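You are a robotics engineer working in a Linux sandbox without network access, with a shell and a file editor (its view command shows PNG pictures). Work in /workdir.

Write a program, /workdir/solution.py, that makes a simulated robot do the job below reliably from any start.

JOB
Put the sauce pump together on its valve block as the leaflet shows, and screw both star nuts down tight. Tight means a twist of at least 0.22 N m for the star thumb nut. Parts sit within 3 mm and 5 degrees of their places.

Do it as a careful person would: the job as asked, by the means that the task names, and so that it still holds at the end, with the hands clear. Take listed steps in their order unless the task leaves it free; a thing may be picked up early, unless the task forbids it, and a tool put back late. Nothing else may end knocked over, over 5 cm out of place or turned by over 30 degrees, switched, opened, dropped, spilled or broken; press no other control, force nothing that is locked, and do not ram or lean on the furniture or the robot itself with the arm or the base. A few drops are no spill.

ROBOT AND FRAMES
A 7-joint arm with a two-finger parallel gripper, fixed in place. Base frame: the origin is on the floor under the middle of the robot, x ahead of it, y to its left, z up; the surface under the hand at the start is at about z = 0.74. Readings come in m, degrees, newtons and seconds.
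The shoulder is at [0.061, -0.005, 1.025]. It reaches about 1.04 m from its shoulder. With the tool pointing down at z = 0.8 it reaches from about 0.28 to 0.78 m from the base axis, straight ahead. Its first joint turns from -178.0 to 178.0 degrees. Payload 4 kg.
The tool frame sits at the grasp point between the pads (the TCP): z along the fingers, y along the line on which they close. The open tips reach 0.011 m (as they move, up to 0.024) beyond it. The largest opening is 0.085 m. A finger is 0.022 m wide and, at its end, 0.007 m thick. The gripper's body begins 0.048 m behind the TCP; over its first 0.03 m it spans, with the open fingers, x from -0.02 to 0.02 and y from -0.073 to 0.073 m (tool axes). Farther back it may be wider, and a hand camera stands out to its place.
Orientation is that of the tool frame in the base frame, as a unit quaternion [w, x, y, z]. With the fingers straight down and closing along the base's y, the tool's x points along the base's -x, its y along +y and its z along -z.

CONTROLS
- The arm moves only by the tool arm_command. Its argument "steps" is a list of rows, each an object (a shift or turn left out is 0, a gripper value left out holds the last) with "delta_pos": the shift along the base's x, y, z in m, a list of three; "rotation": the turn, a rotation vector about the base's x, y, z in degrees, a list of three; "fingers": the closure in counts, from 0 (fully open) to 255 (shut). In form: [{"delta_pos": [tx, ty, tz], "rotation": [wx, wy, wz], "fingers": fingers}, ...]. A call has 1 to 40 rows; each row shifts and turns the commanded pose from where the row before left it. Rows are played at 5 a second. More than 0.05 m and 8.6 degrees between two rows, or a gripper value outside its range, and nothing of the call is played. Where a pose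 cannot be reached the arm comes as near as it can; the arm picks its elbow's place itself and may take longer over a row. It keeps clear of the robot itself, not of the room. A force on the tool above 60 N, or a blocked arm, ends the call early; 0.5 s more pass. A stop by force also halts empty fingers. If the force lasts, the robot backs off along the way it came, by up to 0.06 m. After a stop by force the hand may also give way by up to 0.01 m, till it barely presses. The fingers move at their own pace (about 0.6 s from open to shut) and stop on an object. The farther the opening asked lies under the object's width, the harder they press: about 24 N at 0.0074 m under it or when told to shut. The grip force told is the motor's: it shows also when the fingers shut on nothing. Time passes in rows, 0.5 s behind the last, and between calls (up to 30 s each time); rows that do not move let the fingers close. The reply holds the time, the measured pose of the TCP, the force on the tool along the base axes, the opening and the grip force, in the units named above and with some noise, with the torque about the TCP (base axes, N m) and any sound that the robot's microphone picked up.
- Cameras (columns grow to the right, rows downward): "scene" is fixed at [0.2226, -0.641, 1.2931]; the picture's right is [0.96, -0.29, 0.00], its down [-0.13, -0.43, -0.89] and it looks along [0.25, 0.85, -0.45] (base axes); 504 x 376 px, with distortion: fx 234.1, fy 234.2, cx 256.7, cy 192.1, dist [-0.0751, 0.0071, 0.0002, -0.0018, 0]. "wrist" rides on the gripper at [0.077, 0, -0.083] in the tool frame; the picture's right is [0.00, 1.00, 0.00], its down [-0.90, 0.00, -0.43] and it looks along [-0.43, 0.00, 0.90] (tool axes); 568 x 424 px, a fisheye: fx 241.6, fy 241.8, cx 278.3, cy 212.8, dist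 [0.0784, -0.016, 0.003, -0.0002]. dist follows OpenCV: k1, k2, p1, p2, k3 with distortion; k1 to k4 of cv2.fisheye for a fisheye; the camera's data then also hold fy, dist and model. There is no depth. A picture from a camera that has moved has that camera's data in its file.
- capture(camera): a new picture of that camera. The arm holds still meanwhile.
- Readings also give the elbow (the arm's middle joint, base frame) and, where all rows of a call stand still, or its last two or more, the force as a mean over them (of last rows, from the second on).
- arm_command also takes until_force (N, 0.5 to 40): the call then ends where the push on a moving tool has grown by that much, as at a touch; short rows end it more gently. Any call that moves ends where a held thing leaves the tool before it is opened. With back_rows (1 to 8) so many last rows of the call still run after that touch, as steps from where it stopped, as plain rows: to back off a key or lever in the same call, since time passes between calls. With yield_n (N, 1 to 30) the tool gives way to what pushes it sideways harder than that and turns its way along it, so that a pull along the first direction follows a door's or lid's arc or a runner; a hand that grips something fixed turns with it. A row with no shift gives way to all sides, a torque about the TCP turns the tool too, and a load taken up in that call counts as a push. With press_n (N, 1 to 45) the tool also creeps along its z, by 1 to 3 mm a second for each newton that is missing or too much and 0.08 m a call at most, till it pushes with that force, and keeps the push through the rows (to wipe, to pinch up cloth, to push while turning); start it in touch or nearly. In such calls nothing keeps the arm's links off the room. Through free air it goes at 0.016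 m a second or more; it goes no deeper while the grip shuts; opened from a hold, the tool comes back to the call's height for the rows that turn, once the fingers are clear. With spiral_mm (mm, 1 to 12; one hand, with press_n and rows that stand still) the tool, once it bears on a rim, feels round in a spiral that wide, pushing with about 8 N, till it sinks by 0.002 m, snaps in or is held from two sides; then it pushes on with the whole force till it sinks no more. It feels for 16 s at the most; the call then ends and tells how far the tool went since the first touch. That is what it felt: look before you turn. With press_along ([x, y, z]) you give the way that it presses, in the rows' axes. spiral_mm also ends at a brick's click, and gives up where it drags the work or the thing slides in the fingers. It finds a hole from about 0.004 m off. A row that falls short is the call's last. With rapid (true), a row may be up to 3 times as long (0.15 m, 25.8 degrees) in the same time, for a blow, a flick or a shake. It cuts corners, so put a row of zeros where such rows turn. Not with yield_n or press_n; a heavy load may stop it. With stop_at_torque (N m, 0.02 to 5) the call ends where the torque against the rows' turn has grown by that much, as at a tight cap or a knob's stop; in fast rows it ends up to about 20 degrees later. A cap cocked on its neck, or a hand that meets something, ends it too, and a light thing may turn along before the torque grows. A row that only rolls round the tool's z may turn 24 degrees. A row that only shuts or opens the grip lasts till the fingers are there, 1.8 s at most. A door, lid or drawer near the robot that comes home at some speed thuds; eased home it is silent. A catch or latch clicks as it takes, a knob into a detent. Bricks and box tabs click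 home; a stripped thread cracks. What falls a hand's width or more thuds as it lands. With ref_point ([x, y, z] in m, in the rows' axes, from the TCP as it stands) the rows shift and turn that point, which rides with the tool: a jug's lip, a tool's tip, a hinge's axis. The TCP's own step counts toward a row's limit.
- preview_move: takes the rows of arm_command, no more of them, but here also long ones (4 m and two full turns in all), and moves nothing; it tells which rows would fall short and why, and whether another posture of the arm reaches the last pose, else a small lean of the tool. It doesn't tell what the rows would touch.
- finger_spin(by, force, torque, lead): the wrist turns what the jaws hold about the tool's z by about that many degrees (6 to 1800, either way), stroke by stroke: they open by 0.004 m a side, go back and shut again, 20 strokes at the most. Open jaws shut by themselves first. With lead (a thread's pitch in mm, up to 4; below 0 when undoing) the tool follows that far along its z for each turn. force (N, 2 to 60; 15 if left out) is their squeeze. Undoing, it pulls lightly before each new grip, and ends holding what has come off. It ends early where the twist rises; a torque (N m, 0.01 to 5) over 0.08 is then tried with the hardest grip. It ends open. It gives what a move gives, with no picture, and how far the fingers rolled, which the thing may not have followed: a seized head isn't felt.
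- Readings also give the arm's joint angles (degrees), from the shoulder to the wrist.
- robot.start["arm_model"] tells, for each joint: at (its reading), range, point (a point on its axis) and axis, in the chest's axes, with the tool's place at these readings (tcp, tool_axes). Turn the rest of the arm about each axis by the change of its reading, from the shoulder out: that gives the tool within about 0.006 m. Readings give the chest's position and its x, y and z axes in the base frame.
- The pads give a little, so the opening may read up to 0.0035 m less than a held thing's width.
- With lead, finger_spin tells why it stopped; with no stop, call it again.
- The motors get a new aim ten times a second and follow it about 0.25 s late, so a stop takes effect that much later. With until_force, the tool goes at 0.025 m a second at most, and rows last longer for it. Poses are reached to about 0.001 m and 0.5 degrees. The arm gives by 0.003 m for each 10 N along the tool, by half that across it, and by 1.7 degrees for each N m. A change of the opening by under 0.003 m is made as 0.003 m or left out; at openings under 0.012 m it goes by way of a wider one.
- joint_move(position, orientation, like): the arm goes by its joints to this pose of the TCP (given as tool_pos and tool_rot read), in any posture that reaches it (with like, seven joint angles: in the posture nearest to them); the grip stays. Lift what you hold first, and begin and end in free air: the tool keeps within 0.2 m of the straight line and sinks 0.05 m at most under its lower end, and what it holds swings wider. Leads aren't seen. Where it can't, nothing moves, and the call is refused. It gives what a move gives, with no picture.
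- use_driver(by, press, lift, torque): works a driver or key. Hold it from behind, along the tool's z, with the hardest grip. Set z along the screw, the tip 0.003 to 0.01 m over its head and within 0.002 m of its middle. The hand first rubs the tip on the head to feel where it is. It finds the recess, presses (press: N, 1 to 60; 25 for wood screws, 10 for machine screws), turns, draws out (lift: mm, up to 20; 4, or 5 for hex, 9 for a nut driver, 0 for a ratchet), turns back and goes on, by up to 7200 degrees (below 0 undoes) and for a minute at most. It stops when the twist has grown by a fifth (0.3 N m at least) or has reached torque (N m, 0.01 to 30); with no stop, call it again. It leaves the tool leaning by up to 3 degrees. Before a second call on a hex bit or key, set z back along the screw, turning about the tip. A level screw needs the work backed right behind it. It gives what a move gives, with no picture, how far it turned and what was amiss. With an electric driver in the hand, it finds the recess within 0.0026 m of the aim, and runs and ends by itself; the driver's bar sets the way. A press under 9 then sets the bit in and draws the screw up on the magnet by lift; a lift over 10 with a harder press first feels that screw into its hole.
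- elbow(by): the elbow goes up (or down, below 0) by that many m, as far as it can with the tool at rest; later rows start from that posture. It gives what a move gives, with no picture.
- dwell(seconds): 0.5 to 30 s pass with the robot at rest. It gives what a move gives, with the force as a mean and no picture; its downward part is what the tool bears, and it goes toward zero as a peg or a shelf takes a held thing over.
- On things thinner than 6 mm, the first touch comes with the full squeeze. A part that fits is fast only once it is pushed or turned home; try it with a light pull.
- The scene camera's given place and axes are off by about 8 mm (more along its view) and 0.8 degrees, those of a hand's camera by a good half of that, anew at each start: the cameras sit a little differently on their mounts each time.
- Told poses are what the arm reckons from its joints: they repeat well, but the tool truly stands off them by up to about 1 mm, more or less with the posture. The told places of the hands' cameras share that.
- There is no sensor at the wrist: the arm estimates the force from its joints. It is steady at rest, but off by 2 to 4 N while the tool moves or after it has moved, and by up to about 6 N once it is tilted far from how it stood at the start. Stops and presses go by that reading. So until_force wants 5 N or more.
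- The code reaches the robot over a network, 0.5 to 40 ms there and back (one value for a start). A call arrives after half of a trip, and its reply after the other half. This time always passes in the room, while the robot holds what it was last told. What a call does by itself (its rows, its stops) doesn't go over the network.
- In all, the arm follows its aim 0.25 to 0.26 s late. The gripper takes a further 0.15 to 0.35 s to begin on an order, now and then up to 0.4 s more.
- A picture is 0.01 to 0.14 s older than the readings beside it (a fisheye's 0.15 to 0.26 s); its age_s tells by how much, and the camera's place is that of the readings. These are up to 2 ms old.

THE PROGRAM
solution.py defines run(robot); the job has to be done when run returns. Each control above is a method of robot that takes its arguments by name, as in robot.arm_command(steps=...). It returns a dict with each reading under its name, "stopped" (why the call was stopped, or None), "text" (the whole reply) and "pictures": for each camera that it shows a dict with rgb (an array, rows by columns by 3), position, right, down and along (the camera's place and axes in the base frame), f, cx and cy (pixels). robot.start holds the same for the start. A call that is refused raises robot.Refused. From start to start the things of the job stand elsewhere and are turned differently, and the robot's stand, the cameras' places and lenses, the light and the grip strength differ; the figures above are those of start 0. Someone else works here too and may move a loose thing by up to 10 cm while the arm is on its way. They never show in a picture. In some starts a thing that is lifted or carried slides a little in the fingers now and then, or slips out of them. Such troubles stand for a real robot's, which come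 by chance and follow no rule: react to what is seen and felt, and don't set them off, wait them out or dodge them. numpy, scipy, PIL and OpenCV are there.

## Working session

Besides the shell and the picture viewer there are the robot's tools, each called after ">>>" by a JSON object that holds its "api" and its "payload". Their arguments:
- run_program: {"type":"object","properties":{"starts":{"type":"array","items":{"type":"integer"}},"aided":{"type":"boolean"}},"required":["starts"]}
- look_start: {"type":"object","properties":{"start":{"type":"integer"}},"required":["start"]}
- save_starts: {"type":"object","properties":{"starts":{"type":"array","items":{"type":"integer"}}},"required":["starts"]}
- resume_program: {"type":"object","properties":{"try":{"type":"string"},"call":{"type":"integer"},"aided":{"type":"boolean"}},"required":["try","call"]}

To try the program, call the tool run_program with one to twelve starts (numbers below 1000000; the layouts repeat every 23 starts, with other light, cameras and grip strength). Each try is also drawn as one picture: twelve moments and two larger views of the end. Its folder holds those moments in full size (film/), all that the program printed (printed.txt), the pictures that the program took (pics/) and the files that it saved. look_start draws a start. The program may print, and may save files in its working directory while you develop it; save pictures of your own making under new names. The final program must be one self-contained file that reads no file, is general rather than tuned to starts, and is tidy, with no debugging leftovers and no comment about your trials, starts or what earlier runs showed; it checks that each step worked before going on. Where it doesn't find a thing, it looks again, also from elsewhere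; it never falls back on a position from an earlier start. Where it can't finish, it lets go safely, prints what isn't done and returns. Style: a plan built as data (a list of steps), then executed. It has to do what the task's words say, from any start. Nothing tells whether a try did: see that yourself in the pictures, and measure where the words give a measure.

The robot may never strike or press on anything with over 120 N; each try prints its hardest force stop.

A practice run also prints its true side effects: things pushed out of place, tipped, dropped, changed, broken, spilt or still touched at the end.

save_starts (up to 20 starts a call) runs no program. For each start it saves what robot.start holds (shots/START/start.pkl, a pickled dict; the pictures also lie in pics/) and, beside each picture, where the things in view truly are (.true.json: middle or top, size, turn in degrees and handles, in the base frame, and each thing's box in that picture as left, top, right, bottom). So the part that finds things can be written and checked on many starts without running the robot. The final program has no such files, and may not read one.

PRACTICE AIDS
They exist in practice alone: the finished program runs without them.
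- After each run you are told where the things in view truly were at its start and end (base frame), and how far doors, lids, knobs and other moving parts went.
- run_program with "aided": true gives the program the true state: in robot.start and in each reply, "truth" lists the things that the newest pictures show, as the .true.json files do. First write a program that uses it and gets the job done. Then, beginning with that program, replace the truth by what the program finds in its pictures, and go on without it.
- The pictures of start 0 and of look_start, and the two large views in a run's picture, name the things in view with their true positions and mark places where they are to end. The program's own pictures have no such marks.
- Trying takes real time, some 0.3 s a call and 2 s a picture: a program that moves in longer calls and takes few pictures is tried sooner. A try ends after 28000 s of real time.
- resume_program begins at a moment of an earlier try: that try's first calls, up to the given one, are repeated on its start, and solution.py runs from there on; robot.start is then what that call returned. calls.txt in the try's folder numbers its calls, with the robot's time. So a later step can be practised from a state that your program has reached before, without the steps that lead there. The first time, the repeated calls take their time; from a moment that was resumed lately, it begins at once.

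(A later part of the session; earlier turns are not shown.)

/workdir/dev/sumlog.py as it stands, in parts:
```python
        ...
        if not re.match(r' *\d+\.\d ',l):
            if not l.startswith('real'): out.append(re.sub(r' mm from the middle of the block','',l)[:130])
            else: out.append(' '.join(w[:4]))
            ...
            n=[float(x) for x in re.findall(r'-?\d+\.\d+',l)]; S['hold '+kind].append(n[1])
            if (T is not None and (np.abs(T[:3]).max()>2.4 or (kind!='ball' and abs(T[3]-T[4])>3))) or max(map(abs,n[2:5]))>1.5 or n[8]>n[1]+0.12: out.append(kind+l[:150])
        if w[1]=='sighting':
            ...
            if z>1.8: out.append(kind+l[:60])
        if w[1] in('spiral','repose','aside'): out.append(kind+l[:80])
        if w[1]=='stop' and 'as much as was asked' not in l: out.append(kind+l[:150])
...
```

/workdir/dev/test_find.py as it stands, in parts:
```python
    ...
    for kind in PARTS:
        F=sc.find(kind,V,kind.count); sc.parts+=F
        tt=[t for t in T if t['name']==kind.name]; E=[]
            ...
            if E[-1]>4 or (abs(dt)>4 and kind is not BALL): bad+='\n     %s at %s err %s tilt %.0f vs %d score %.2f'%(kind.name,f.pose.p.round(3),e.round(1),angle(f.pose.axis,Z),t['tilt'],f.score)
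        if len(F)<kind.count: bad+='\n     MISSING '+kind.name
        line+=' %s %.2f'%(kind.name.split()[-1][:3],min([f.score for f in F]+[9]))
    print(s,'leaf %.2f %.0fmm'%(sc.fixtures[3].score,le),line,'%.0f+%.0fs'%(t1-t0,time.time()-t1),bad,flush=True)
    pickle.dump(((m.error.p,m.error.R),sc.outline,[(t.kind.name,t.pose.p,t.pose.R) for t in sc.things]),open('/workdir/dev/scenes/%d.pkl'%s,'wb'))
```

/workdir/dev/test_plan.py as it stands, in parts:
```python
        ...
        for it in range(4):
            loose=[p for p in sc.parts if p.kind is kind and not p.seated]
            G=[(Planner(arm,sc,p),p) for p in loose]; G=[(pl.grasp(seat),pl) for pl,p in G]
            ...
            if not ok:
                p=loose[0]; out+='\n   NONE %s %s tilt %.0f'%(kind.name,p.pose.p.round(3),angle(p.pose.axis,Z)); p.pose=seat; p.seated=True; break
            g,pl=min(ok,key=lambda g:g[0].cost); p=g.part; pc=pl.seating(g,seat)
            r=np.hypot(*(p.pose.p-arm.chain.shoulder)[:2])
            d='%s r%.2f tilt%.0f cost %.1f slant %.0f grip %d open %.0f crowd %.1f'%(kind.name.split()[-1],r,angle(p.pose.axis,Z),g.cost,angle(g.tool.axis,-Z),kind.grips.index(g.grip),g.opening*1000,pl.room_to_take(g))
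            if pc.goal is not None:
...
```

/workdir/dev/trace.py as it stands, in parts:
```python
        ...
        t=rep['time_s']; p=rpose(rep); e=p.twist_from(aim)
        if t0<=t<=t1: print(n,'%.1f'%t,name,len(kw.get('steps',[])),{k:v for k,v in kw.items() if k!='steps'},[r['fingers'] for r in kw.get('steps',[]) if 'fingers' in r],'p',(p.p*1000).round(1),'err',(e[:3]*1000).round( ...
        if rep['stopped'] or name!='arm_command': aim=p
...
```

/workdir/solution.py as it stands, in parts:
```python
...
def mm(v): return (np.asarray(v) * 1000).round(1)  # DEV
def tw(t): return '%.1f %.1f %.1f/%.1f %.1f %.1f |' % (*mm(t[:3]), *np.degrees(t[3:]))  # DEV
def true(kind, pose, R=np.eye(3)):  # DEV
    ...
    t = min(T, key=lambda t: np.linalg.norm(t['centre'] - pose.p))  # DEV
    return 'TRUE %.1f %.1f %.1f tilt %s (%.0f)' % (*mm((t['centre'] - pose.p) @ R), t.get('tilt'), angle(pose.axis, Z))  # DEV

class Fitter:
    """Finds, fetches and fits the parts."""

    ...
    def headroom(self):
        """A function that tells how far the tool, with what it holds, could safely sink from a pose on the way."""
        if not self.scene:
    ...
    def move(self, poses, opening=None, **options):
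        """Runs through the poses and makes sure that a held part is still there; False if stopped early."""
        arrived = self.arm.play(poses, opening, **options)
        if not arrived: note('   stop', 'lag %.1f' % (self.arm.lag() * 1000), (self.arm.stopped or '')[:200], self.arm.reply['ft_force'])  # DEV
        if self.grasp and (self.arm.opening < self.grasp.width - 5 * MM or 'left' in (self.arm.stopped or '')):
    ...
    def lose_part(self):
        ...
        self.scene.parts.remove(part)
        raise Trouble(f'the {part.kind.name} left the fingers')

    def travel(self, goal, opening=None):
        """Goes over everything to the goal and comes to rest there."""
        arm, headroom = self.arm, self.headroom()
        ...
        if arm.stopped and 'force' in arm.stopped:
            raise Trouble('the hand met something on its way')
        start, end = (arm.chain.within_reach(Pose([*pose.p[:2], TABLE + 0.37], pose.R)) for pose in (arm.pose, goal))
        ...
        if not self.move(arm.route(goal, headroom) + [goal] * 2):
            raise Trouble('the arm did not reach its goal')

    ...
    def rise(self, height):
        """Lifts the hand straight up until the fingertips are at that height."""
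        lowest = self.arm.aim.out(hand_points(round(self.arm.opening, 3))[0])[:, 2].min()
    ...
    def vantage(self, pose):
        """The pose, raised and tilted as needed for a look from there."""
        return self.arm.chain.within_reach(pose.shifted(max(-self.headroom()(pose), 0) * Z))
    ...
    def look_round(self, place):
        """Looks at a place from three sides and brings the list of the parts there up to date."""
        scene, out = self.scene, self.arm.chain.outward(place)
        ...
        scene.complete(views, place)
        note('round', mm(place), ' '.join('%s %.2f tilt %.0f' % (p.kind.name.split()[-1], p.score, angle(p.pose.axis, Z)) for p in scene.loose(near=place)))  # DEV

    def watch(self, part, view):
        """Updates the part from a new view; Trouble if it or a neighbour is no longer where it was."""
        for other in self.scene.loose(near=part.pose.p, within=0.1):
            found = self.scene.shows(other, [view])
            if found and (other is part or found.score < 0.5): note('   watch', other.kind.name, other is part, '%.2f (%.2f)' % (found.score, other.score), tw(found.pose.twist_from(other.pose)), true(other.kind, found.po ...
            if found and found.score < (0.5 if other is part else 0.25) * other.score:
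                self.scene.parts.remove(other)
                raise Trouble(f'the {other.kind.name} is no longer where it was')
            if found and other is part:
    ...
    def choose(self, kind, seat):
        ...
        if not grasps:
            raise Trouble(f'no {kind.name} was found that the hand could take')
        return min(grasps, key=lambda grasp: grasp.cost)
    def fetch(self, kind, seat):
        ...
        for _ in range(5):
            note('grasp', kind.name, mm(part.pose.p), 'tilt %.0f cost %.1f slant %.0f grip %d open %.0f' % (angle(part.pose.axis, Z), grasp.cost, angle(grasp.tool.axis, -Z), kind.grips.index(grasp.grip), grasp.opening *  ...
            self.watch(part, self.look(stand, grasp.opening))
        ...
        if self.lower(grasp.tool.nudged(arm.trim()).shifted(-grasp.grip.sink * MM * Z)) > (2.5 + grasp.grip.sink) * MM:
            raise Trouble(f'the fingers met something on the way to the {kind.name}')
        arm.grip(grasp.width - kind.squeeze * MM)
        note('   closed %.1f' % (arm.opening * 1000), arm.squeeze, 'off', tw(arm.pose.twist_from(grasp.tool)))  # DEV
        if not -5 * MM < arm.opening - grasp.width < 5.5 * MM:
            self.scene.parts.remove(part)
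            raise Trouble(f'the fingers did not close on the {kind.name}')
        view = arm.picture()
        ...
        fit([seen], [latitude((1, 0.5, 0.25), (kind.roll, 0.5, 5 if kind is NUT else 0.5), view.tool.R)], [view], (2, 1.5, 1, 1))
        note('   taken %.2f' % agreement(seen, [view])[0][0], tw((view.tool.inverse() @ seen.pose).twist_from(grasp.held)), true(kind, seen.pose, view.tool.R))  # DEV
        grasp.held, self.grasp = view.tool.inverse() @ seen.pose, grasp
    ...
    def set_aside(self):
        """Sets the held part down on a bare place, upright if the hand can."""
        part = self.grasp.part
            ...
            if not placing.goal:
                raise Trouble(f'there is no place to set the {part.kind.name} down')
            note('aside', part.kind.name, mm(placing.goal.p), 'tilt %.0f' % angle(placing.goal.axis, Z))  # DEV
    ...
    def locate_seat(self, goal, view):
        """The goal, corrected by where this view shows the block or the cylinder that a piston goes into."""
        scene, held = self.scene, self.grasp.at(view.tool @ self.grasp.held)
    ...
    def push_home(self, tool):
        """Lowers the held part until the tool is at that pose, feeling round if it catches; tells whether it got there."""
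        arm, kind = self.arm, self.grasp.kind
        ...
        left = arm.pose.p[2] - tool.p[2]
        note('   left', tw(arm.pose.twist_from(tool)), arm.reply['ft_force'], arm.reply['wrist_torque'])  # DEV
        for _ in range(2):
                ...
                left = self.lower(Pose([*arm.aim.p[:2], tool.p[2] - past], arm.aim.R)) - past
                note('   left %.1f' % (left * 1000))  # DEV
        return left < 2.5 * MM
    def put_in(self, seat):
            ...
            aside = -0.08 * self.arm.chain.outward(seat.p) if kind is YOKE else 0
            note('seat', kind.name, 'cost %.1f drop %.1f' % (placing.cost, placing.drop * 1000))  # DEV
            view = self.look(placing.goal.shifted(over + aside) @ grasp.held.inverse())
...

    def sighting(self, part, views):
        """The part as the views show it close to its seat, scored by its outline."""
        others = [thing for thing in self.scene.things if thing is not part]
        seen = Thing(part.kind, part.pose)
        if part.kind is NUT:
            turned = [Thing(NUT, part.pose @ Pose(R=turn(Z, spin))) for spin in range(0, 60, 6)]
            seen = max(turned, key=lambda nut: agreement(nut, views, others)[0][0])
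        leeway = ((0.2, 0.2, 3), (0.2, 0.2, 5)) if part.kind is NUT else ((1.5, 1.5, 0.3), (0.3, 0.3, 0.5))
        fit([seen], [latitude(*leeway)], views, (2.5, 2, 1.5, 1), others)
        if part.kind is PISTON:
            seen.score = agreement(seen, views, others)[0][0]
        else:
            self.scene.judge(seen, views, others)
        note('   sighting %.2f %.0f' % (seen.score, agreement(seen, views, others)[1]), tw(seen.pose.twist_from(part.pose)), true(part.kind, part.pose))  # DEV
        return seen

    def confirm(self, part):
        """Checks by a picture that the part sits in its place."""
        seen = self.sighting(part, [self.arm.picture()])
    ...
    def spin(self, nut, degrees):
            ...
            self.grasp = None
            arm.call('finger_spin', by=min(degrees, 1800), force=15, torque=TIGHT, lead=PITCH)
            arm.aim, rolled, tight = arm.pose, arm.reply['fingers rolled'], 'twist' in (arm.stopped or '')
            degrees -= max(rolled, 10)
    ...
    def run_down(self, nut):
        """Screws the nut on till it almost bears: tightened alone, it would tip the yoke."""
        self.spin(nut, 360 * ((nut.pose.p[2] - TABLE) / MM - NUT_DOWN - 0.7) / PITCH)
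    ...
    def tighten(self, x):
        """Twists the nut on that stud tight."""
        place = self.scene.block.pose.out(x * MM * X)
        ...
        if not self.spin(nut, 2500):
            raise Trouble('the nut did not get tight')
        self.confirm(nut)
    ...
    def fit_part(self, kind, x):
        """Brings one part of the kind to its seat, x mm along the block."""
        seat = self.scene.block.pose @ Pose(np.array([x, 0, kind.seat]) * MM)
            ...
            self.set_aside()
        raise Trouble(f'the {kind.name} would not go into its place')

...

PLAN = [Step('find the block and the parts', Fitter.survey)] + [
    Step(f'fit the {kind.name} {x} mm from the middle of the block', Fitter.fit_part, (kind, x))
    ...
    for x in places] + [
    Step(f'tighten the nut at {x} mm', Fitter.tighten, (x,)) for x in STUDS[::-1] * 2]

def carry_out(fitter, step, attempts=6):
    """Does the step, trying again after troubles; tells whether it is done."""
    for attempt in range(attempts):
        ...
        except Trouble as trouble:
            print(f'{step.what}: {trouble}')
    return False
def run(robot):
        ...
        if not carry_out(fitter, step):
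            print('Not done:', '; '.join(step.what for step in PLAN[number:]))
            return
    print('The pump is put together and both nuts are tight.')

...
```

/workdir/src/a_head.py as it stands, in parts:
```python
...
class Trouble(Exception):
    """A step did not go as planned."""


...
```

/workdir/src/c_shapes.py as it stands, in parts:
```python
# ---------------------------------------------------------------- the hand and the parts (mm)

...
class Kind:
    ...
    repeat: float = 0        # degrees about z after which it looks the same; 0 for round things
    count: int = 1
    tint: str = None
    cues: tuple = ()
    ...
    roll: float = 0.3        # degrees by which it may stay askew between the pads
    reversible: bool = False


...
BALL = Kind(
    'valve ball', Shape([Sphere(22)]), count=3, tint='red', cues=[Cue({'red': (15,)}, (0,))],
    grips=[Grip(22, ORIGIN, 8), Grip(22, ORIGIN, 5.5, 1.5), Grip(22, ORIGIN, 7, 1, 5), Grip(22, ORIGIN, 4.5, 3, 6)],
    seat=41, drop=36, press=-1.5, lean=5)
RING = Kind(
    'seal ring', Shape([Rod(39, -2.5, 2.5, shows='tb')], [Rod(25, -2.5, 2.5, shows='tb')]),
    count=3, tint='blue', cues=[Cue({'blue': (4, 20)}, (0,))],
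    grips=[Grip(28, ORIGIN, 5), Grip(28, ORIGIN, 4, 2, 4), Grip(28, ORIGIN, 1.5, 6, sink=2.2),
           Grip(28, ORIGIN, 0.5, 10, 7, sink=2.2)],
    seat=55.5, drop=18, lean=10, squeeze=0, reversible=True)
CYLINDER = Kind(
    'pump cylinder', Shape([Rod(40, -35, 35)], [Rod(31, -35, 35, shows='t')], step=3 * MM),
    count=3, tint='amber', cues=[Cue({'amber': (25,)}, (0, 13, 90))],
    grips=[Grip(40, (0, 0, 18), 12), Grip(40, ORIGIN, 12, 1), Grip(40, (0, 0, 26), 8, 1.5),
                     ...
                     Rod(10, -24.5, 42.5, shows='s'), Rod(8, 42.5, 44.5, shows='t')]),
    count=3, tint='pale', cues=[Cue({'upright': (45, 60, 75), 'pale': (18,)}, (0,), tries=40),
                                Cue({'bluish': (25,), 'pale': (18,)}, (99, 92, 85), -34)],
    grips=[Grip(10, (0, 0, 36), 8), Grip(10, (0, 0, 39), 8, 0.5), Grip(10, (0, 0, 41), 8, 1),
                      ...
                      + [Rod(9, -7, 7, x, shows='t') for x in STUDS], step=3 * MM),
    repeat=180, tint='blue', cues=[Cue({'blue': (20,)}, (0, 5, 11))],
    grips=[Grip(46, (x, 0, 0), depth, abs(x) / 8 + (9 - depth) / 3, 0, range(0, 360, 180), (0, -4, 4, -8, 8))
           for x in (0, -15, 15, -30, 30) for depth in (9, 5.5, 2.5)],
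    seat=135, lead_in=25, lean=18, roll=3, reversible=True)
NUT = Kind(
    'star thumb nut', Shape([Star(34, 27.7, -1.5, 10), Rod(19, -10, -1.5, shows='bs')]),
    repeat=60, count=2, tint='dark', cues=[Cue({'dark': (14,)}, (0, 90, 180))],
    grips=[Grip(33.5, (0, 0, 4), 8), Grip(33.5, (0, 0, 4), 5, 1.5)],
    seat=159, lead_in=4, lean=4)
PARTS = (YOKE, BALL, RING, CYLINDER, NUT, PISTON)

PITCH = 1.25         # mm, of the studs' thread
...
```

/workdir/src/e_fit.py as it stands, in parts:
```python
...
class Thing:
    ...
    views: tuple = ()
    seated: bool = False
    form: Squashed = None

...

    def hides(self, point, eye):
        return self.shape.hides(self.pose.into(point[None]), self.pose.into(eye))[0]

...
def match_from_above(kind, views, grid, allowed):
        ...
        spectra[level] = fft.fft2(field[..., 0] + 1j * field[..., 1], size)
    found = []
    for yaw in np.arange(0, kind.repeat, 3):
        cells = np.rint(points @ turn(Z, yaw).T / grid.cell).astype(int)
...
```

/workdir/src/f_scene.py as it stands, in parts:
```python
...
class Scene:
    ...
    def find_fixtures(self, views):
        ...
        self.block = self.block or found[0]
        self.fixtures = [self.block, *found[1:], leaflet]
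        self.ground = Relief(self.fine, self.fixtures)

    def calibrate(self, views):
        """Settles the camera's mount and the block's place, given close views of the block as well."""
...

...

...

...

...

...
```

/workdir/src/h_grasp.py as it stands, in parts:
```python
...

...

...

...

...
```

```bash
cd /workdir && cp -r src /tmp/src013 && python3 - <<'E'
exec(open('dev/sub.py').read())
sub('a_head.py',('''    """A step did not go as planned."""
''','''    """A step did not go as planned; `place` is where to look for what went wrong."""

    def __init__(self, what, place=None):
        super().__init__(what)
        self.place = place
'''))
sub('c_shapes.py',
("    count: int = 1\n","    places: tuple = ()       # mm along the block of its seats\n"),
("    reversible: bool = False\n","    sure: float = 0.3        # the score at which a picture shows it in its seat\n    reversible: bool = False\n"),
("count=3, tint='red'","places=CENTRES, tint='red'"),("count=3, tint='blue'","places=CENTRES, tint='blue'"),
("count=3, tint='amber'","places=CENTRES, tint='amber'"),("count=3, tint='pale'","places=CENTRES, tint='grey'"),
("repeat=180, tint='blue'","repeat=180, places=(0,), tint='blue'"),("repeat=60, count=2,","repeat=60, places=STUDS,"),
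("drop=36, press=-1.5, lean=5)","drop=36, press=-1.5, lean=5, sure=0.4)"),
("drop=18, lean=10, squeeze=0,","drop=22, lean=18, squeeze=0, sure=0.65,"),
("lean=18, roll=3,","lean=18, roll=3, sure=0.5,"),
("lead_in=4, lean=4)","lead_in=4, lean=4, squeeze=13, sure=0.4)"),
("""PARTS = (YOKE, BALL, RING, CYLINDER, NUT, PISTON)
""","""PARTS = (YOKE, BALL, RING, CYLINDER, NUT, PISTON)            # the easiest to find first
LEAFLET_ORDER = (BALL, RING, CYLINDER, PISTON, YOKE, NUT)
ROUND_STUDS = Shape([Rod(18, 64, 158, x) for x in STUDS], step=20 * MM)
"""))
sub('d_view.py',("""                'bluish':""","""                'grey': ramp(image.min(2), 85, 115) * ramp(np.ptp(image, axis=2) / image.max(2), 0.28, 0.18),
                'bluish':"""))
sub('e_fit.py',("    seated: bool = False\n","    seat: float = None       # mm along the block, once it is built in\n    in_hand: bool = False\n"))

sub('f_scene.py',
("""        self.fixtures = [self.block, *found[1:], leaflet]
        self.ground = Relief(self.fine, self.fixtures)
""","""        self.fixtures = [self.block, *found[1:], leaflet]
        self.map_ground()
"""),
("""(2, 1.5, 1, 1), self.things, self.mount)
        self.ground = Relief(self.fine, self.fixtures)
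""","""(2, 1.5, 1, 1), self.things, self.mount)
        self.map_ground()

    def map_ground(self):
        self.ground = Relief(self.fine, self.fixtures + self.built)
"""))
between_('f_scene.py','    @property\n    def things','    def judge','''    @property
    def built(self):
        return [part for part in self.parts if part.seat is not None]

    @property
    def things(self):
        return self.fixtures + [part for part in self.parts if not part.in_hand]

    def loose(self, kinds=PARTS, near=None, within=0.16):
        return [part for part in self.parts if part.kind in kinds and part.seat is None and not part.in_hand
                and (near is None or np.linalg.norm((part.pose.p - near)[:2]) < within + part.shape.reach)]

    def lacking(self, kinds=PARTS):
        return sum(len(kind.places) for kind in kinds) - sum(part.kind in kinds for part in self.parts)

    def seat(self, kind, x):
        return self.block.pose @ Pose(np.array([x, 0, kind.seat]) * MM)

    def seated(self, kind, x):
        return next((part for part in self.parts if part.kind is kind and part.seat == x), None)

    def forget(self, part):
        self.parts.remove(part)
        self.map_ground()

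    def relief(self, without=None):
        return Relief(self.fine, [part for part in self.loose() if part is not without], self.ground)

''')
sub('f_scene.py',("""    def search(self, kind""",'''    def sighting(self, part, views):
        """The part as the views show it in or next to its seat."""
        others = [thing for thing in self.things if thing is not part]
        seen = Thing(part.kind, part.pose)
        if part.kind is NUT:
            tries = [Thing(NUT, part.pose @ Pose(lift * MM * Z, turn(Z, spin)))
                     for spin in range(0, 60, 6) for lift in (0, -2, 2, 4)]
            seen = max(tries, key=lambda nut: agreement(nut, views, others)[0][0])
        leeway = ((0.2, 0.2, 3), (0.2, 0.2, 5)) if part.kind is NUT else ((1.5, 1.5, 0.3), (0.3, 0.3, 0.5))
        fit([seen], [latitude(*leeway)], views, (2.5, 2, 1.5, 1), others)
        if part.kind is PISTON:
            seen.score = agreement(seen, views, others)[0][0]
        else:
            self.judge(seen, views, others)
        note('   sighting %.2f %.0f' % (seen.score, agreement(seen, views, others)[1]), tw(seen.pose.twist_from(part.pose)), true(part.kind, part.pose))  # DEV
        return seen

    def search(self, kind'''),
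("""        allowed = self.on_table(places) & (self.ground.gap(places + 0.07 * Z) > 0)
        allowed &= np.linalg.norm(places[..., :2], axis=2) < 1.05
        if near is not None:
            allowed &= np.linalg.norm((places - near)[..., :2], axis=2) < 0.16
""","""        allowed = self.on_table(places) & (np.linalg.norm(places[..., :2], axis=2) < 1.05)
        if near is not None:
            allowed &= np.linalg.norm((places - near)[..., :2], axis=2) < 0.17
            on_block = np.all(np.abs(self.block.pose.into(places)[..., :2]) < BLOCK.shape.solids[0].high[:2], 2)
            places[on_block, 2] -= self.ground.gap(places[on_block], 8 * MM) + 4 * MM
"""),
("if part.score > 0.3 and (relief","if part.score > least and (relief"),
("""        found = []
        for _, cue, seed in sorted""","""        found, least = [], 0.3 if near is None else 0.45
        for _, cue, seed in sorted"""),
("""            seeds += [(rank, cue, seed) for rank, seed in enumerate(self.plan.peaks(shown, 0.015, 0.05)[:cue.tries])]
""","""            peaks = places[self.plan.cells(self.plan.peaks(shown, 0.015, 0.05)[:cue.tries])]
            seeds += [(rank, cue, seed) for rank, seed in enumerate(peaks)]
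"""))
between_('f_scene.py','    def complete','# ------','''    def complete(self, views, near=None):
        """Adds to the list what the views show of the parts that it lacks, be they loose or fallen into a seat."""
        empty = [(kind, x) for kind in LEAFLET_ORDER for x in kind.places if not self.seated(kind, x)]
        for kind, x in empty if near is not None else ():
            part = Thing(kind, self.seat(kind, x), seat=x)
            if kind is empty[0][0] and self.lacking([kind]) and np.linalg.norm((part.pose.p - near)[:2]) < 0.13:
                if self.sighting(part, views).score > max(kind.sure, 0.5):
                    self.parts.append(part)
                    self.map_ground()
        for kind in PARTS:
            if self.lacking([kind]):
                self.parts += self.find(kind, views, self.lacking([kind]), near)


''')
E
cat > /tmp/edit_h.py <<'E'
exec(open('/workdir/dev/sub.py').read())
sub('h_grasp.py',
('''    def __init__(self, arm, scene, part):
        self.arm, self.scene, self.part = arm, scene, part
''','''    def __init__(self, arm, scene, part, failures=()):
        self.arm, self.scene, self.part, self.failures = arm, scene, part, failures
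'''),
('''        return np.where(free, 4 * ramp(room, 30, 6)**2 + np.abs(q[:, 6] - self.wrist) / 150, math.inf)
''','''        costs = 4 * ramp(room, 30, 6)**2 + np.abs(q[:, 6] - self.wrist) / 150
        for failure in self.failures:
            costs += [3 * (np.linalg.norm(tool.p - failure.p) < 0.02 and abs(tool.R[:, 1] @ failure.R[:, 1]) > 0.9
                           and tool.axis @ failure.axis > 0.98) for tool in tools]
        return np.where(free, costs, math.inf)

    def obscured(self, tool, points):
        """The share of the points that the studs would hide from the hand's camera."""
        block = self.scene.block.pose
        return ROUND_STUDS.hides(block.into(points), block.into(tool.out(self.arm.mount.told.p))).mean()
'''),
('''                cost = costs[k] + max(crowding(tool, gape, self.relief) for gape in (grasp.width, opening))
''','''                body = goals[k].out(grasp.kind.shape.core)
                cost = (costs[k] + max(crowding(tool, gape, self.relief) for gape in (grasp.width, opening))
                        + 6 * self.obscured(tool.shifted(0.02 * Z), np.vstack([body, body + (above + 0.02) * Z])))
'''),
("        if angle(grasp.held.axis, -Z) > kind.lean:\n","        if seat is None or angle(grasp.held.axis, -Z) > kind.lean:\n"),
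('''    def staging(self, grasp, upright):
''','''    def rests(self, rotations):
        """Poses in which the part, turned in those ways, would touch the table at a bare place."""
        goals = []
        for R in rotations:
            specks = self.part.shape.specks @ R.T
            goals += [Pose(p, R) for p in self.spots - Z * specks[:, 2].min()
                      if self.relief.gap(p + specks, 12 * MM).min() > -MM]
        return goals

    def staging(self, grasp, upright, drop=1.5 * MM):
'''),
('''        goals = []
        for yaw in range(0, 360, 30):
            R = turn(Z, yaw) @ swing(up, Z)
            specks = grasp.kind.shape.specks @ R.T
            rests = self.spots - Z * specks[:, 2].min()
            goals += [Pose(p, R) for p in rests if self.relief.gap(p + specks, 12 * MM).min() > -MM]
''','''        goals = self.rests([turn(Z, yaw) @ swing(up, Z) for yaw in range(0, 360, 30)])
'''),
('''        return self.placing(grasp, goals, 1.5 * MM, 0.04, grasp.opening) if goals else Placing()
''','''        return self.placing(grasp, goals, drop, 0.04, grasp.opening)

    def riddance(self, grasp):
        """A way to set the part down: upright, else on its side, else just as it hangs in the fingers."""
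        for upright, drop in ((True, 1.5 * MM), (True, 6 * MM), (False, 6 * MM)):
            placing = self.staging(grasp, upright, drop)
            if placing.goal:
                return placing
        goals = self.rests([pointing_down(side) @ grasp.held.R for side in range(0, 360, 30)])
        return self.placing(grasp, goals, 0.025, 0.04, grasp.release)
'''),
("        costs = self.strain(tools, rise)\n","        costs = self.strain(tools, rise) if tools else []\n"),
)
E
python3 /tmp/edit_h.py
cat > src/i_job.py <<'E'
# ---------------------------------------------------------------- the work

def note(*words):  # DEV
    if NOW[0]: print('%6.1f' % NOW[0].reply['time_s'], *words)  # DEV
NOW = [None]  # DEV
def mm(v): return (np.asarray(v) * 1000).round(1)  # DEV
def tw(t): return '%.1f %.1f %.1f/%.1f %.1f %.1f |' % (*mm(t[:3]), *np.degrees(t[3:]))  # DEV
def true(kind, pose, R=np.eye(3)):  # DEV
    T = [t for t in getattr(NOW[0], 'truth', None) or [] if t['name'] == kind.name]  # DEV
    if not T: return ''  # DEV
    t = min(T, key=lambda t: np.linalg.norm(t['centre'] - pose.p))  # DEV
    return 'TRUE %.1f %.1f %.1f tilt %s (%.0f)' % (*mm((t['centre'] - pose.p) @ R), t.get('tilt'), angle(pose.axis, Z))  # DEV


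class Fitter:
    """Finds, fetches and fits the parts."""

    def __init__(self, robot):
        self.arm = Arm(robot)
        self.scene = self.grasp = None
        self.sweeps, self.failures = 0, []
        NOW[0] = self.arm  # DEV

    def planner(self, part):
        return Planner(self.arm, self.scene, part, self.failures)

    # ---- moving

    def headroom(self):
        """A function that tells how far the tool, with what it holds, could safely sink from a pose on the way."""
        if not self.scene:
            return lambda pose: pose.p[2] - TABLE - 0.3
        points = np.vstack(hand_points(round(self.arm.opening, 3)))[::2]
        if self.grasp:
            points = np.vstack([points, self.grasp.held.out(self.grasp.kind.shape.specks)])
        relief = self.scene.relief()

        def room(pose):
            placed = pose.out(points)
            return min(relief.gap(placed, 0.025).min() - 0.02, placed[:, 2].min() - TABLE - 0.105)
        return room

    def move(self, poses, opening=None, **options):
        """Runs through the poses and makes sure that a held part is still there; False if stopped early."""
        arrived = self.arm.play(poses, opening, **options)
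        if not arrived: note('   stop', 'lag %.1f' % (self.arm.lag() * 1000), (self.arm.stopped or '')[:200], self.arm.reply['ft_force'])  # DEV
        if self.grasp and (self.arm.opening < self.grasp.width - 7 * MM or 'left the tool' in (self.arm.stopped or '')):
            self.lose_part()
        return arrived

    def lose_part(self):
        part, self.grasp = self.grasp.part, None
        self.scene.forget(part)
        raise Trouble(f'the {part.kind.name} left the fingers')

    def travel(self, goal, opening=None):
        """Goes over everything to the goal and comes to rest there."""
        arm, headroom = self.arm, self.headroom()
        if self.move(arm.route(goal, headroom) + [goal] * 2, opening):
            return
        if arm.stopped and 'force' in arm.stopped:
            raise Trouble('the hand met something on its way')
        start, end = (arm.chain.within_reach(Pose([*pose.p[:2], TABLE + 0.37], pose.R)) for pose in (arm.pose, goal))
        note('   repose', arm.joints, arm.chain.inverse([goal])[0][0].round())  # DEV
        self.move(between(arm.aim, start))
        arm.repose(end)
        if not self.move(arm.route(goal, headroom) + [goal] * 2):
            self.failures.append(goal)
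            raise Trouble('the arm did not reach its goal')

    def lower(self, goal, past=0.0):
        """Goes slowly to the goal and so far past it, or to a touch; tells how far above the goal the tool is."""
        arm = self.arm
        target = goal.nudged(arm.trim()).shifted(-past * Z)
        for _ in range(5):
            before = arm.pose.p[2]
            arrived = self.move(between(arm.aim, target, 4 * MM), until_force=6)
            if arrived or min(arm.pose.p[2] - goal.p[2], before - arm.pose.p[2]) < 1.5 * MM:
                break
        return arm.pose.p[2] - goal.p[2]

    def let_go(self, opening):
        """Opens the fingers, gradually on a springy part, and lifts them over its top."""
        grasp, self.grasp = self.grasp, None
        grasp.part.in_hand = False
        self.scene.map_ground()
        for gape in () if grasp.kind.squeeze else grasp.width + np.array([4, 8, 12]) * MM:
            self.arm.grip(gape)
        self.arm.grip(opening)
        self.rise((self.arm.pose @ grasp.held).out(grasp.kind.shape.specks)[:, 2].max() + 0.02)

    def rise(self, height):
        """Lifts the hand straight up until the fingertips are at that height."""
        lowest = self.arm.aim.out(hand_points(round(self.arm.opening, 3))[0])[:, 2].min()
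        goal = self.arm.aim.shifted(max(height - lowest, 0) * Z)
        poses = [self.arm.chain.within_reach(pose) for pose in between(self.arm.aim, goal, 0.02)]
        self.move(poses + poses[-1:] * 2)

    # ---- looking

    def look(self, pose, opening=None):
        self.travel(pose, opening)
        return self.arm.picture()

    def vantage(self, pose):
        """The pose, raised and tilted as needed for a look from there."""
        return self.arm.chain.within_reach(pose.shifted(max(-self.headroom()(pose), 0) * Z))

    def look_down(self, place, side):
        """A picture from above the place, with the camera so many degrees round from the far side."""
        chain = self.arm.chain
        out = chain.outward(place)
        over = chain.shoulder + out * np.clip((place - chain.shoulder) @ out, 0.27, 0.85)
        return self.look(self.vantage(Pose([*over[:2], TABLE], pointing_down(heading(out) + side))), Arm.WIDEST)

    def sweep(self):
        """Pictures of the whole table from two arcs round the shoulder, each time from other places."""
        chain, stations, shift = self.arm.chain, [], (0, 1, -1)[self.sweeps % 3]
        self.sweeps += 1
        for arc, (radius, side, lean, pitch) in enumerate([(0.68, 90, 15, 20), (0.38, -90, 0, 30)]):
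            for bearing in np.arange(-120, 121, pitch) + shift * pitch / 3:
                out = turn(Z, bearing) @ X
                R = turn(np.cross(out, Z), lean) @ pointing_down(bearing + side + 35 * shift)
                stations.append((arc, bearing, Pose([*(chain.shoulder + radius * out)[:2], TABLE + 0.3], R)))
        views, last = [self.arm.picture()], (0, -180)
        table = np.float32(self.scene.outline if self.scene else [self.arm.pose.p[:2]])
        while True:
            green = cv2.erode(np.uint8(views[-1].tints['green'] > 0.5), np.ones((5, 5)))
            seen = views[-1].onto(np.argwhere(green[::4, ::4])[:, ::-1] * 4, TABLE)[:, :2]
            table = cv2.convexHull(np.float32(np.vstack([table, seen[np.linalg.norm(seen, axis=1) < 1.1]])))[:, 0]
            due = [station for station in stations if cv2.pointPolygonTest(table, station[2].p[:2].tolist(), True) > -0.06]
            if not due:
                return views
            last = min(due, key=lambda station: (station[0] != last[0], abs(station[1] - last[1])))
            stations.remove(last)
            views.append(self.look(last[2], Arm.WIDEST))

    def survey(self):
        """Finds everything on the table afresh, and takes a closer look at what is doubtful."""
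        views = self.sweep()
        if self.scene:
            self.scene.parts = self.scene.built
            self.scene.find_fixtures(views)
        else:
            self.scene = Scene(views, self.arm.mount)
            block = self.scene.block.pose
            out = heading(self.arm.chain.outward(block.p))
            close = [self.look(Pose(block.out(np.array([x, 0, 0.19])), pointing_down(out + side)))
                     for x, side in ((-0.03, -120), (0.03, -40), (-0.03, 40), (0.03, 120))]
            note('before', tw(self.arm.mount.error.twist_from(Pose())), mm(block.p), heading(block.R[:, 0]))  # DEV
            self.scene.calibrate(views + close)
            views += close
            note('after ', tw(self.arm.mount.error.twist_from(Pose())), mm(self.scene.block.pose.p), heading(self.scene.block.pose.R[:, 0]))  # DEV
        self.scene.complete(views)
        note('survey', ' '.join('%s %.2f' % (p.kind.name.split()[-1], p.score) for p in self.scene.loose()))  # DEV
        for part in self.scene.loose():
            if part.score < 0.5 and part in self.scene.parts:
                self.look_round(part.pose.p)

    def look_round(self, place):
        """Looks at a place from three sides and brings the list of the parts there up to date."""
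        scene, first = self.scene, math.copysign(100, -self.arm.joints[6])
        views = [self.look_down(place, side) for side in (first, 0, -first)]
        for part in scene.loose(near=place):
            found = scene.shows(part, views)
            if found and found.score < 0.45:
                scene.forget(part)
            elif found and found.score > part.score:
                part.pose, part.score, part.views = found.pose, found.score, found.views
        scene.complete(views, place)
        note('round', mm(place), ' '.join('%s %.2f tilt %.0f' % (p.kind.name.split()[-1], p.score, angle(p.pose.axis, Z)) for p in scene.loose(near=place)), 'lacking', scene.lacking())  # DEV

    def watch(self, part, view):
        """Updates the part from a new view; Trouble if it or a neighbour is no longer where it was."""
        for other in self.scene.loose(near=part.pose.p, within=0.15):
            found = self.scene.shows(other, [view])
            if found and (other is part or found.score < 0.4): note('   watch', other.kind.name, other is part, '%.2f (%.2f)' % (found.score, other.score), tw(found.pose.twist_from(other.pose)), true(other.kind, found.pose))  # DEV
            if found and found.score < (0.5 if other is part else 0.25) * other.score:
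                self.scene.forget(other)
                raise Trouble(f'the {other.kind.name} is no longer where it was', other.pose.p)
            if found and other is part:
                part.pose, part.views = found.pose, found.views

    # ---- fetching

    def choose(self, kind, seat):
        """The best grasp of any loose part of the kind; failing that, of a part that is in the way of one."""
        parts, grasps = sorted(self.scene.loose([kind]), key=lambda part: not part.standing), []
        for part in parts:
            if part.standing or not grasps:
                grasps += filter(None, [self.planner(part).grasp(seat)])
        for part in parts if not grasps else ():
            neighbours = [other for other in self.scene.loose(near=part.pose.p, within=0.07) if other is not part]
            for other in sorted(neighbours, key=lambda other: np.linalg.norm(other.skin - part.pose.p, axis=1).min()):
                grasps = grasps or list(filter(None, [self.planner(other).grasp(None)]))
        if not grasps:
            for part in parts:
                self.scene.forget(part)
            raise Trouble(f'no {kind.name} was found that the hand could take', parts[0].pose.p if parts else None)
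        return min(grasps, key=lambda grasp: grasp.cost)

    def close_in(self, grasp, seat):
        """Brings the hand just above the part while watching it; gives the grasp as planned from there."""
        arm, part = self.arm, grasp.part
        stand = self.vantage(grasp.tool.shifted(-0.1 * grasp.tool.axis))
        for _ in range(5):
            note('grasp', part.kind.name, mm(part.pose.p), 'tilt %.0f cost %.1f slant %.0f grip %d open %.0f' % (angle(part.pose.axis, Z), grasp.cost, angle(grasp.tool.axis, -Z), part.kind.grips.index(grasp.grip), grasp.opening * 1000))  # DEV
            self.watch(part, self.look(stand, grasp.opening))
            grasp = self.planner(part).grasp(seat)
            if not grasp:
                raise Trouble(f'there is no room to take the {part.kind.name}', part.pose.p)
            lowest = grasp.tool.out(hand_points(round(grasp.opening, 3))[0])[:, 2].min()
            stand = grasp.tool.shifted(max(part.skin[:, 2].max() + 0.012 - lowest, 0.03) * Z)
            if np.linalg.norm(stand.p - arm.aim.p) < 8 * MM and np.linalg.norm(stand.twist_from(arm.aim)[3:]) < 0.3:
                self.move(between(arm.aim, stand), grasp.opening)
                return grasp
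        raise Trouble(f'the {part.kind.name} did not stay in place', part.pose.p)

    def take(self, grasp):
        """Comes down round the part, closes on it, sees how it sits between the pads and lifts it."""
        arm, kind, part = self.arm, grasp.kind, grasp.part
        self.failures.append(grasp.tool)
        if self.lower(grasp.tool, grasp.grip.sink * MM) > 2.8 * MM:
            raise Trouble(f'the fingers met something on the way to the {kind.name}', part.pose.p)
        arm.grip(grasp.width - kind.squeeze * MM)
        note('   closed %.1f' % (arm.opening * 1000), arm.squeeze, 'off', tw(arm.pose.twist_from(grasp.tool)))  # DEV
        if not -7 * MM < arm.opening - grasp.width < 5.5 * MM:
            self.scene.forget(part)
            raise Trouble(f'the fingers did not close on the {kind.name}', part.pose.p)
        view = arm.picture()
        seen = grasp.at(view.tool @ grasp.held.shifted(view.tool.into(grasp.tool.p) * [1, 0, 1]))
        prior = latitude((1, 0.5, 0.25), (kind.roll, 0.5, 5 if kind is NUT else 0.5), view.tool.R)
        fit([seen], [prior], [view], (2, 1.5, 1, 1), [self.scene.block])
        note('   taken %.2f' % agreement(seen, [view])[0][0], tw((view.tool.inverse() @ seen.pose).twist_from(grasp.held)), true(kind, seen.pose, view.tool.R))  # DEV
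        grasp.held, part.in_hand, self.grasp = view.tool.inverse() @ seen.pose, True, grasp
        lifted = arm.aim.shifted(0.03 * Z)
        self.move(between(arm.aim, lifted, 0.01) + [lifted] * 2)
        self.check_hold(arm.picture())
        self.failures.pop()

    def check_hold(self, view):
        """Follows the part if it has slid or turned between the pads; tells whether it has by much."""
        grasp, tool, others = self.grasp, view.tool, [self.scene.block] + self.scene.built
        start, down = tool @ grasp.held, unit(tool.R[2] * [-1, 0, -1])
        falling = tool.R @ np.stack([np.cross(Y, down), Y, down], 1)
        found = []
        for tilts, sideways, leeway in (((0,), (0,), 0.3), (range(-48, 49, 4), range(-12, 13, 2), 3)):
            steps = np.array([(x, 0, z) for x in sideways for z in range(-8, 21)]) * MM
            tries = []
            for tilt in (0,) if grasp.kind is BALL else tilts:
                pose = tool @ Pose(0.015 * Z, turn(Y, tilt)) @ Pose(-0.015 * Z) @ grasp.held
                odds = abs(tilt) / 160 + np.abs(steps) @ [10, 0, 8]
                scores = agreement(grasp.at(pose), [view], others, steps @ falling.T)[0] - odds
                tries.append((scores.max(), odds[scores.argmax()], pose.shifted(falling @ steps[scores.argmax()])))
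            _, odds, pose = max(tries, key=lambda entry: entry[0])
            seen, prior = grasp.at(pose), latitude((leeway / 3, 0.1, 1), (grasp.kind.roll, leeway, 0.3), falling)
            fit([seen], [prior], [view], (2, 1.5, 1, 1), others)
            self.scene.judge(seen, [view], others)
            found.append((seen.score - odds - 0.04 * leeway, seen))
        note('   hold', *['%.2f %s' % (t.score, tw((tool.inverse() @ t.pose).twist_from(grasp.held))) for _, t in found], 'AB'[int(found[1][0] > found[0][0])], true(grasp.kind, start, tool.R))  # DEV
        seen = max(found, key=lambda entry: entry[0])[1]
        held = tool.inverse() @ seen.pose
        in_view = agreement(grasp.at(start), [view], others)[1] > 150
        if not grasp.kind.squeeze and in_view and (seen.score < 0.3 or held.p[2] > tip_depth(grasp.width) + 2 * MM):
            self.lose_part()
        if seen.score < 0.3:
            return False
        grasp.held = Pose(held.p, FLIP) if grasp.kind is BALL else held
        return np.abs(seen.pose.out(grasp.kind.shape.specks) - start.out(grasp.kind.shape.specks)).max() > 3 * MM

    # ---- putting down and putting in

    def set_aside(self):
        """Sets the held part down on a bare place, upright if the hand can."""
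        grasp, part = self.grasp, self.grasp.part
        for _ in range(3):
            placing = self.planner(part).riddance(grasp)
            if not placing.goal:
                raise Trouble(f'there is no place to set the {part.kind.name} down')
            note('aside', part.kind.name, mm(placing.goal.p), 'tilt %.0f drop %.1f' % (angle(placing.goal.axis, Z), placing.drop * 1000))  # DEV
            if not self.check_hold(self.look(placing.goal.shifted((0.035 + placing.drop) * Z) @ grasp.held.inverse())):
                break
        tool = placing.goal @ grasp.held.inverse()
        self.move(between(self.arm.aim, tool.shifted((0.015 + placing.drop) * Z)))
        left = self.lower(tool, 3 * MM)
        note('   down', tw(self.arm.pose.twist_from(tool)))  # DEV
        part.pose, part.views = placing.goal, ()
        self.let_go(grasp.opening)
        if abs(placing.goal.axis[2]) < 0.99 or left > 4 * MM:
            self.scene.forget(part)
            self.look_round(part.pose.p)

    def locate_seat(self, x, goal, view):
        """The goal, corrected by where this view shows the block or the cylinder that a piston goes into."""
        scene, held = self.scene, self.grasp.at(view.tool @ self.grasp.held)
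        block, others = Thing(BLOCK, scene.block.pose), [held] + scene.things[1:]
        fit([block], [latitude((0.5, 0.5, 0.5), (0.1, 0.1, 0.1))], [view], (1.5, 1, 1), others)
        note('   block', tw(block.pose.twist_from(scene.block.pose)), '%.2f %.0f' % (agreement(block, [view], others)[0][0], agreement(block, [view], others)[1]))  # DEV
        seen = block.pose @ scene.block.pose.inverse() @ goal
        if held.kind is PISTON:
            cylinder = Thing(CYLINDER, scene.seated(CYLINDER, x).pose)
            fit([cylinder], [latitude((0.4, 0.4, 0.2), (0.1, 0.1, 0.1))], [view], (1.5, 1, 1), [held, block])
            note('   mate', mm(cylinder.pose.p - goal.p))  # DEV
            seen.p[:2] = cylinder.pose.out(0.035 * Z)[:2]
        return Pose(seen.p, turn(Z, math.degrees(seen.twist_from(goal)[5])) @ goal.R)

    def push_home(self, tool):
        """Lowers the held part until the tool is at that pose, feeling round if it catches; tells whether it got there."""
        arm, kind = self.arm, self.grasp.kind
        self.move(between(arm.aim, tool.shifted((kind.lead_in + 15) * MM * Z)))
        for height in (9, 3) if kind.lead_in else ():
            self.move(between(arm.aim, tool.nudged(arm.trim()).shifted((kind.lead_in + height) * MM * Z), 3 * MM))
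        left = self.lower(tool, kind.press * MM)
        note('   left', tw(arm.pose.twist_from(tool)), arm.reply['ft_force'], arm.reply['wrist_torque'])  # DEV
        for _ in range(2):
            if left > 2.5 * MM and kind.lead_in:
                self.move([arm.aim] * 2, press_n=8, press_along=[0, 0, -1], spiral_mm=3)
                note('   spiral', tw(arm.pose.twist_from(tool)), arm.stopped)  # DEV
                arm.aim = arm.pose
                left = self.lower(Pose([*arm.aim.p[:2], tool.p[2]], arm.aim.R), kind.press * MM)
                note('   left %.1f' % (left * 1000))  # DEV
        return left < (2.5 if kind.lead_in else 5) * MM

    def put_in(self, x):
        """Takes the held part to its seat; False if it is held too badly for that or won't go in."""
        grasp, kind, part = self.grasp, self.grasp.kind, self.grasp.part
        seat = self.scene.seat(kind, x)
        for _ in range(4):
            placing = self.planner(part).seating(grasp, seat)
            if not placing.goal:
                return False
            over = (placing.drop + (kind.lead_in + 15) * MM) * Z
            aside = -0.08 * self.arm.chain.outward(seat.p) if kind is YOKE else 0
            note('seat', kind.name, 'cost %.1f drop %.1f' % (placing.cost, placing.drop * 1000))  # DEV
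            view = self.look(placing.goal.shifted(over + aside) @ grasp.held.inverse())
            if self.check_hold(view):
                continue
            tool = self.locate_seat(x, placing.goal, view).shifted(placing.drop * Z) @ grasp.held.inverse()
            if self.push_home(tool):
                part.pose, part.views, part.seat = placing.goal, (), x
                return True
            self.failures.append(tool)
            self.move(between(self.arm.aim, self.arm.aim.shifted(0.012 * Z)))
        return False

    def tamp(self, ring):
        """Pushes a ring that lies askew down into its bore with the fingertips."""
        opening = 14 * MM
        top = ring.pose.p + (ring.kind.shape.solids[0].top + tip_depth(opening)) * Z
        tool = Pose(top, pointing_down(heading(self.arm.aim.R[:, 0])))
        self.move(between(self.arm.aim, tool.shifted(0.025 * Z), 0.02), opening)
        left = self.lower(tool, 2 * MM)
        note('   tamped %.1f' % (left * 1000))  # DEV
        self.rise(ring.pose.p[2] + 0.03)
        self.arm.grip(0.05)

    def confirm(self, part):
        """Checks by a picture, if need be from other sides too, that the part sits in its place; gives it as seen."""
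        seen = self.scene.sighting(part, [self.arm.picture()])
        if part.kind is RING and 0.15 < seen.score < RING.sure:
            self.tamp(part)
            seen = self.scene.sighting(part, [self.arm.picture()])
        for side in (-80, 80):
            if seen.score < part.kind.sure:
                seen = self.scene.sighting(part, [self.look_down(part.pose.p, side)])
        if seen.score < part.kind.sure:
            self.scene.forget(part)
            raise Trouble(f'the {part.kind.name} is not in its place', part.pose.p)
        return seen

    def fit_part(self, kind, x):
        """Brings one part of the kind to its seat, x mm along the block."""
        scene = self.scene
        for _ in range(7):
            if scene.seated(kind, x):
                return
            if not self.grasp:
                grasp = self.choose(kind, scene.seat(kind, x))
                self.take(self.close_in(grasp, scene.seat(kind, x) if grasp.kind is kind else None))
            part = self.grasp.part
            if part.kind is not kind or not self.put_in(x):
                self.set_aside()
            elif kind is NUT:
                self.spin(part, 720)
            else:
                self.let_go(self.grasp.release)
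                seen = self.confirm(part)
                if kind is CYLINDER:
                    part.pose = Pose([*seen.pose.out(0.035 * Z)[:2], part.pose.p[2]], part.pose.R)
        raise Trouble(f'the {kind.name} would not go into its place')

    # ---- screwing

    def spin(self, nut, degrees):
        """Turns the nut on by that much or till it is tight, then sees how high it is; tells whether it is tight."""
        arm, grip, tight = self.arm, NUT.grips[0], False
        reach = tip_depth(grip.width * MM) + (grip.point[2] - grip.depth) * MM
        if np.linalg.norm((arm.aim.p - nut.pose.p)[:2]) > 0.01 or arm.aim.p[2] > nut.pose.p[2] + 0.07:
            side = heading(arm.chain.outward(nut.pose.p)) - 60
            self.travel(Pose(nut.pose.p + 0.055 * Z, pointing_down(side)), 0.048)
        while degrees > 10 and not tight:
            tool = Pose(nut.pose.p + reach * Z, pointing_down(heading(arm.aim.R[:, 0])))
            if not self.grasp and self.lower(tool) > 4 * MM:
                raise Trouble('the fingers did not get round the nut')
            self.grasp, nut.in_hand = None, False
            arm.call('finger_spin', by=min(degrees, 1800), force=15, torque=TIGHT, lead=PITCH)
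            arm.aim, rolled, tight = arm.pose, arm.reply['fingers rolled'], 'torque asked' in (arm.stopped or '')
            degrees -= max(rolled, 100)
            nut.pose.p[2] = max(nut.pose.p[2] - rolled / 360 * PITCH * MM, TABLE + NUT_DOWN * MM)
            note('   spin', rolled, arm.stopped, mm(arm.pose.p - nut.pose.p - reach * Z), arm.joints[6], 'open %.0f' % (arm.opening * 1000))  # DEV
        self.rise(nut.pose.p[2] + 0.03)
        height = self.confirm(nut).pose.p[2]
        if abs(height - nut.pose.p[2]) > 1.5 * MM:
            nut.pose.p[2] = height
        self.scene.map_ground()
        return tight

    def gap_under(self, x):
        """How many mm the nut on that stud still is above its place on the yoke; it is put on first if it is not there."""
        self.fit_part(NUT, x)
        return (self.scene.seated(NUT, x).pose.p[2] - TABLE) / MM - NUT_DOWN

    def run_down(self, x):
        """Screws the nut on till it almost bears: tightened alone, it would tip the yoke."""
        for _ in range(3):
            gap = self.gap_under(x)
            if gap < 1.4:
                return
            self.spin(self.scene.seated(NUT, x), 360 * (gap - 0.7) / PITCH)
        raise Trouble('the nut did not go down its stud')

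    def tighten(self, x):
        """Twists the nut on that stud tight."""
        self.run_down(x)
        if not self.spin(self.scene.seated(NUT, x), 1500):
            raise Trouble('the nut did not get tight')
        if abs(self.gap_under(x)) > 2.5:
            raise Trouble('the nut is tight, but not at its place')

    # ---- after a trouble, and at the end

    def recover(self, place):
        """Lifts an empty hand clear, and finds again what has gone from its place."""
        arm, scene = self.arm, self.scene
        if self.grasp or not scene:
            return
        place = arm.pose.p if place is None else place
        arm.grip(min(arm.opening + 0.012, Arm.WIDEST))
        self.rise(TABLE + 0.11)
        self.look_round(place)
        if scene.lacking() and 0.03 < np.linalg.norm((place - scene.block.pose.p)[:2]) < 0.3:
            self.look_round(scene.block.pose.p)
        if scene.lacking():
            self.survey()

    def stand_clear(self):
        """Sets down whatever is held, and lifts the hand clear of everything."""
        if self.grasp:
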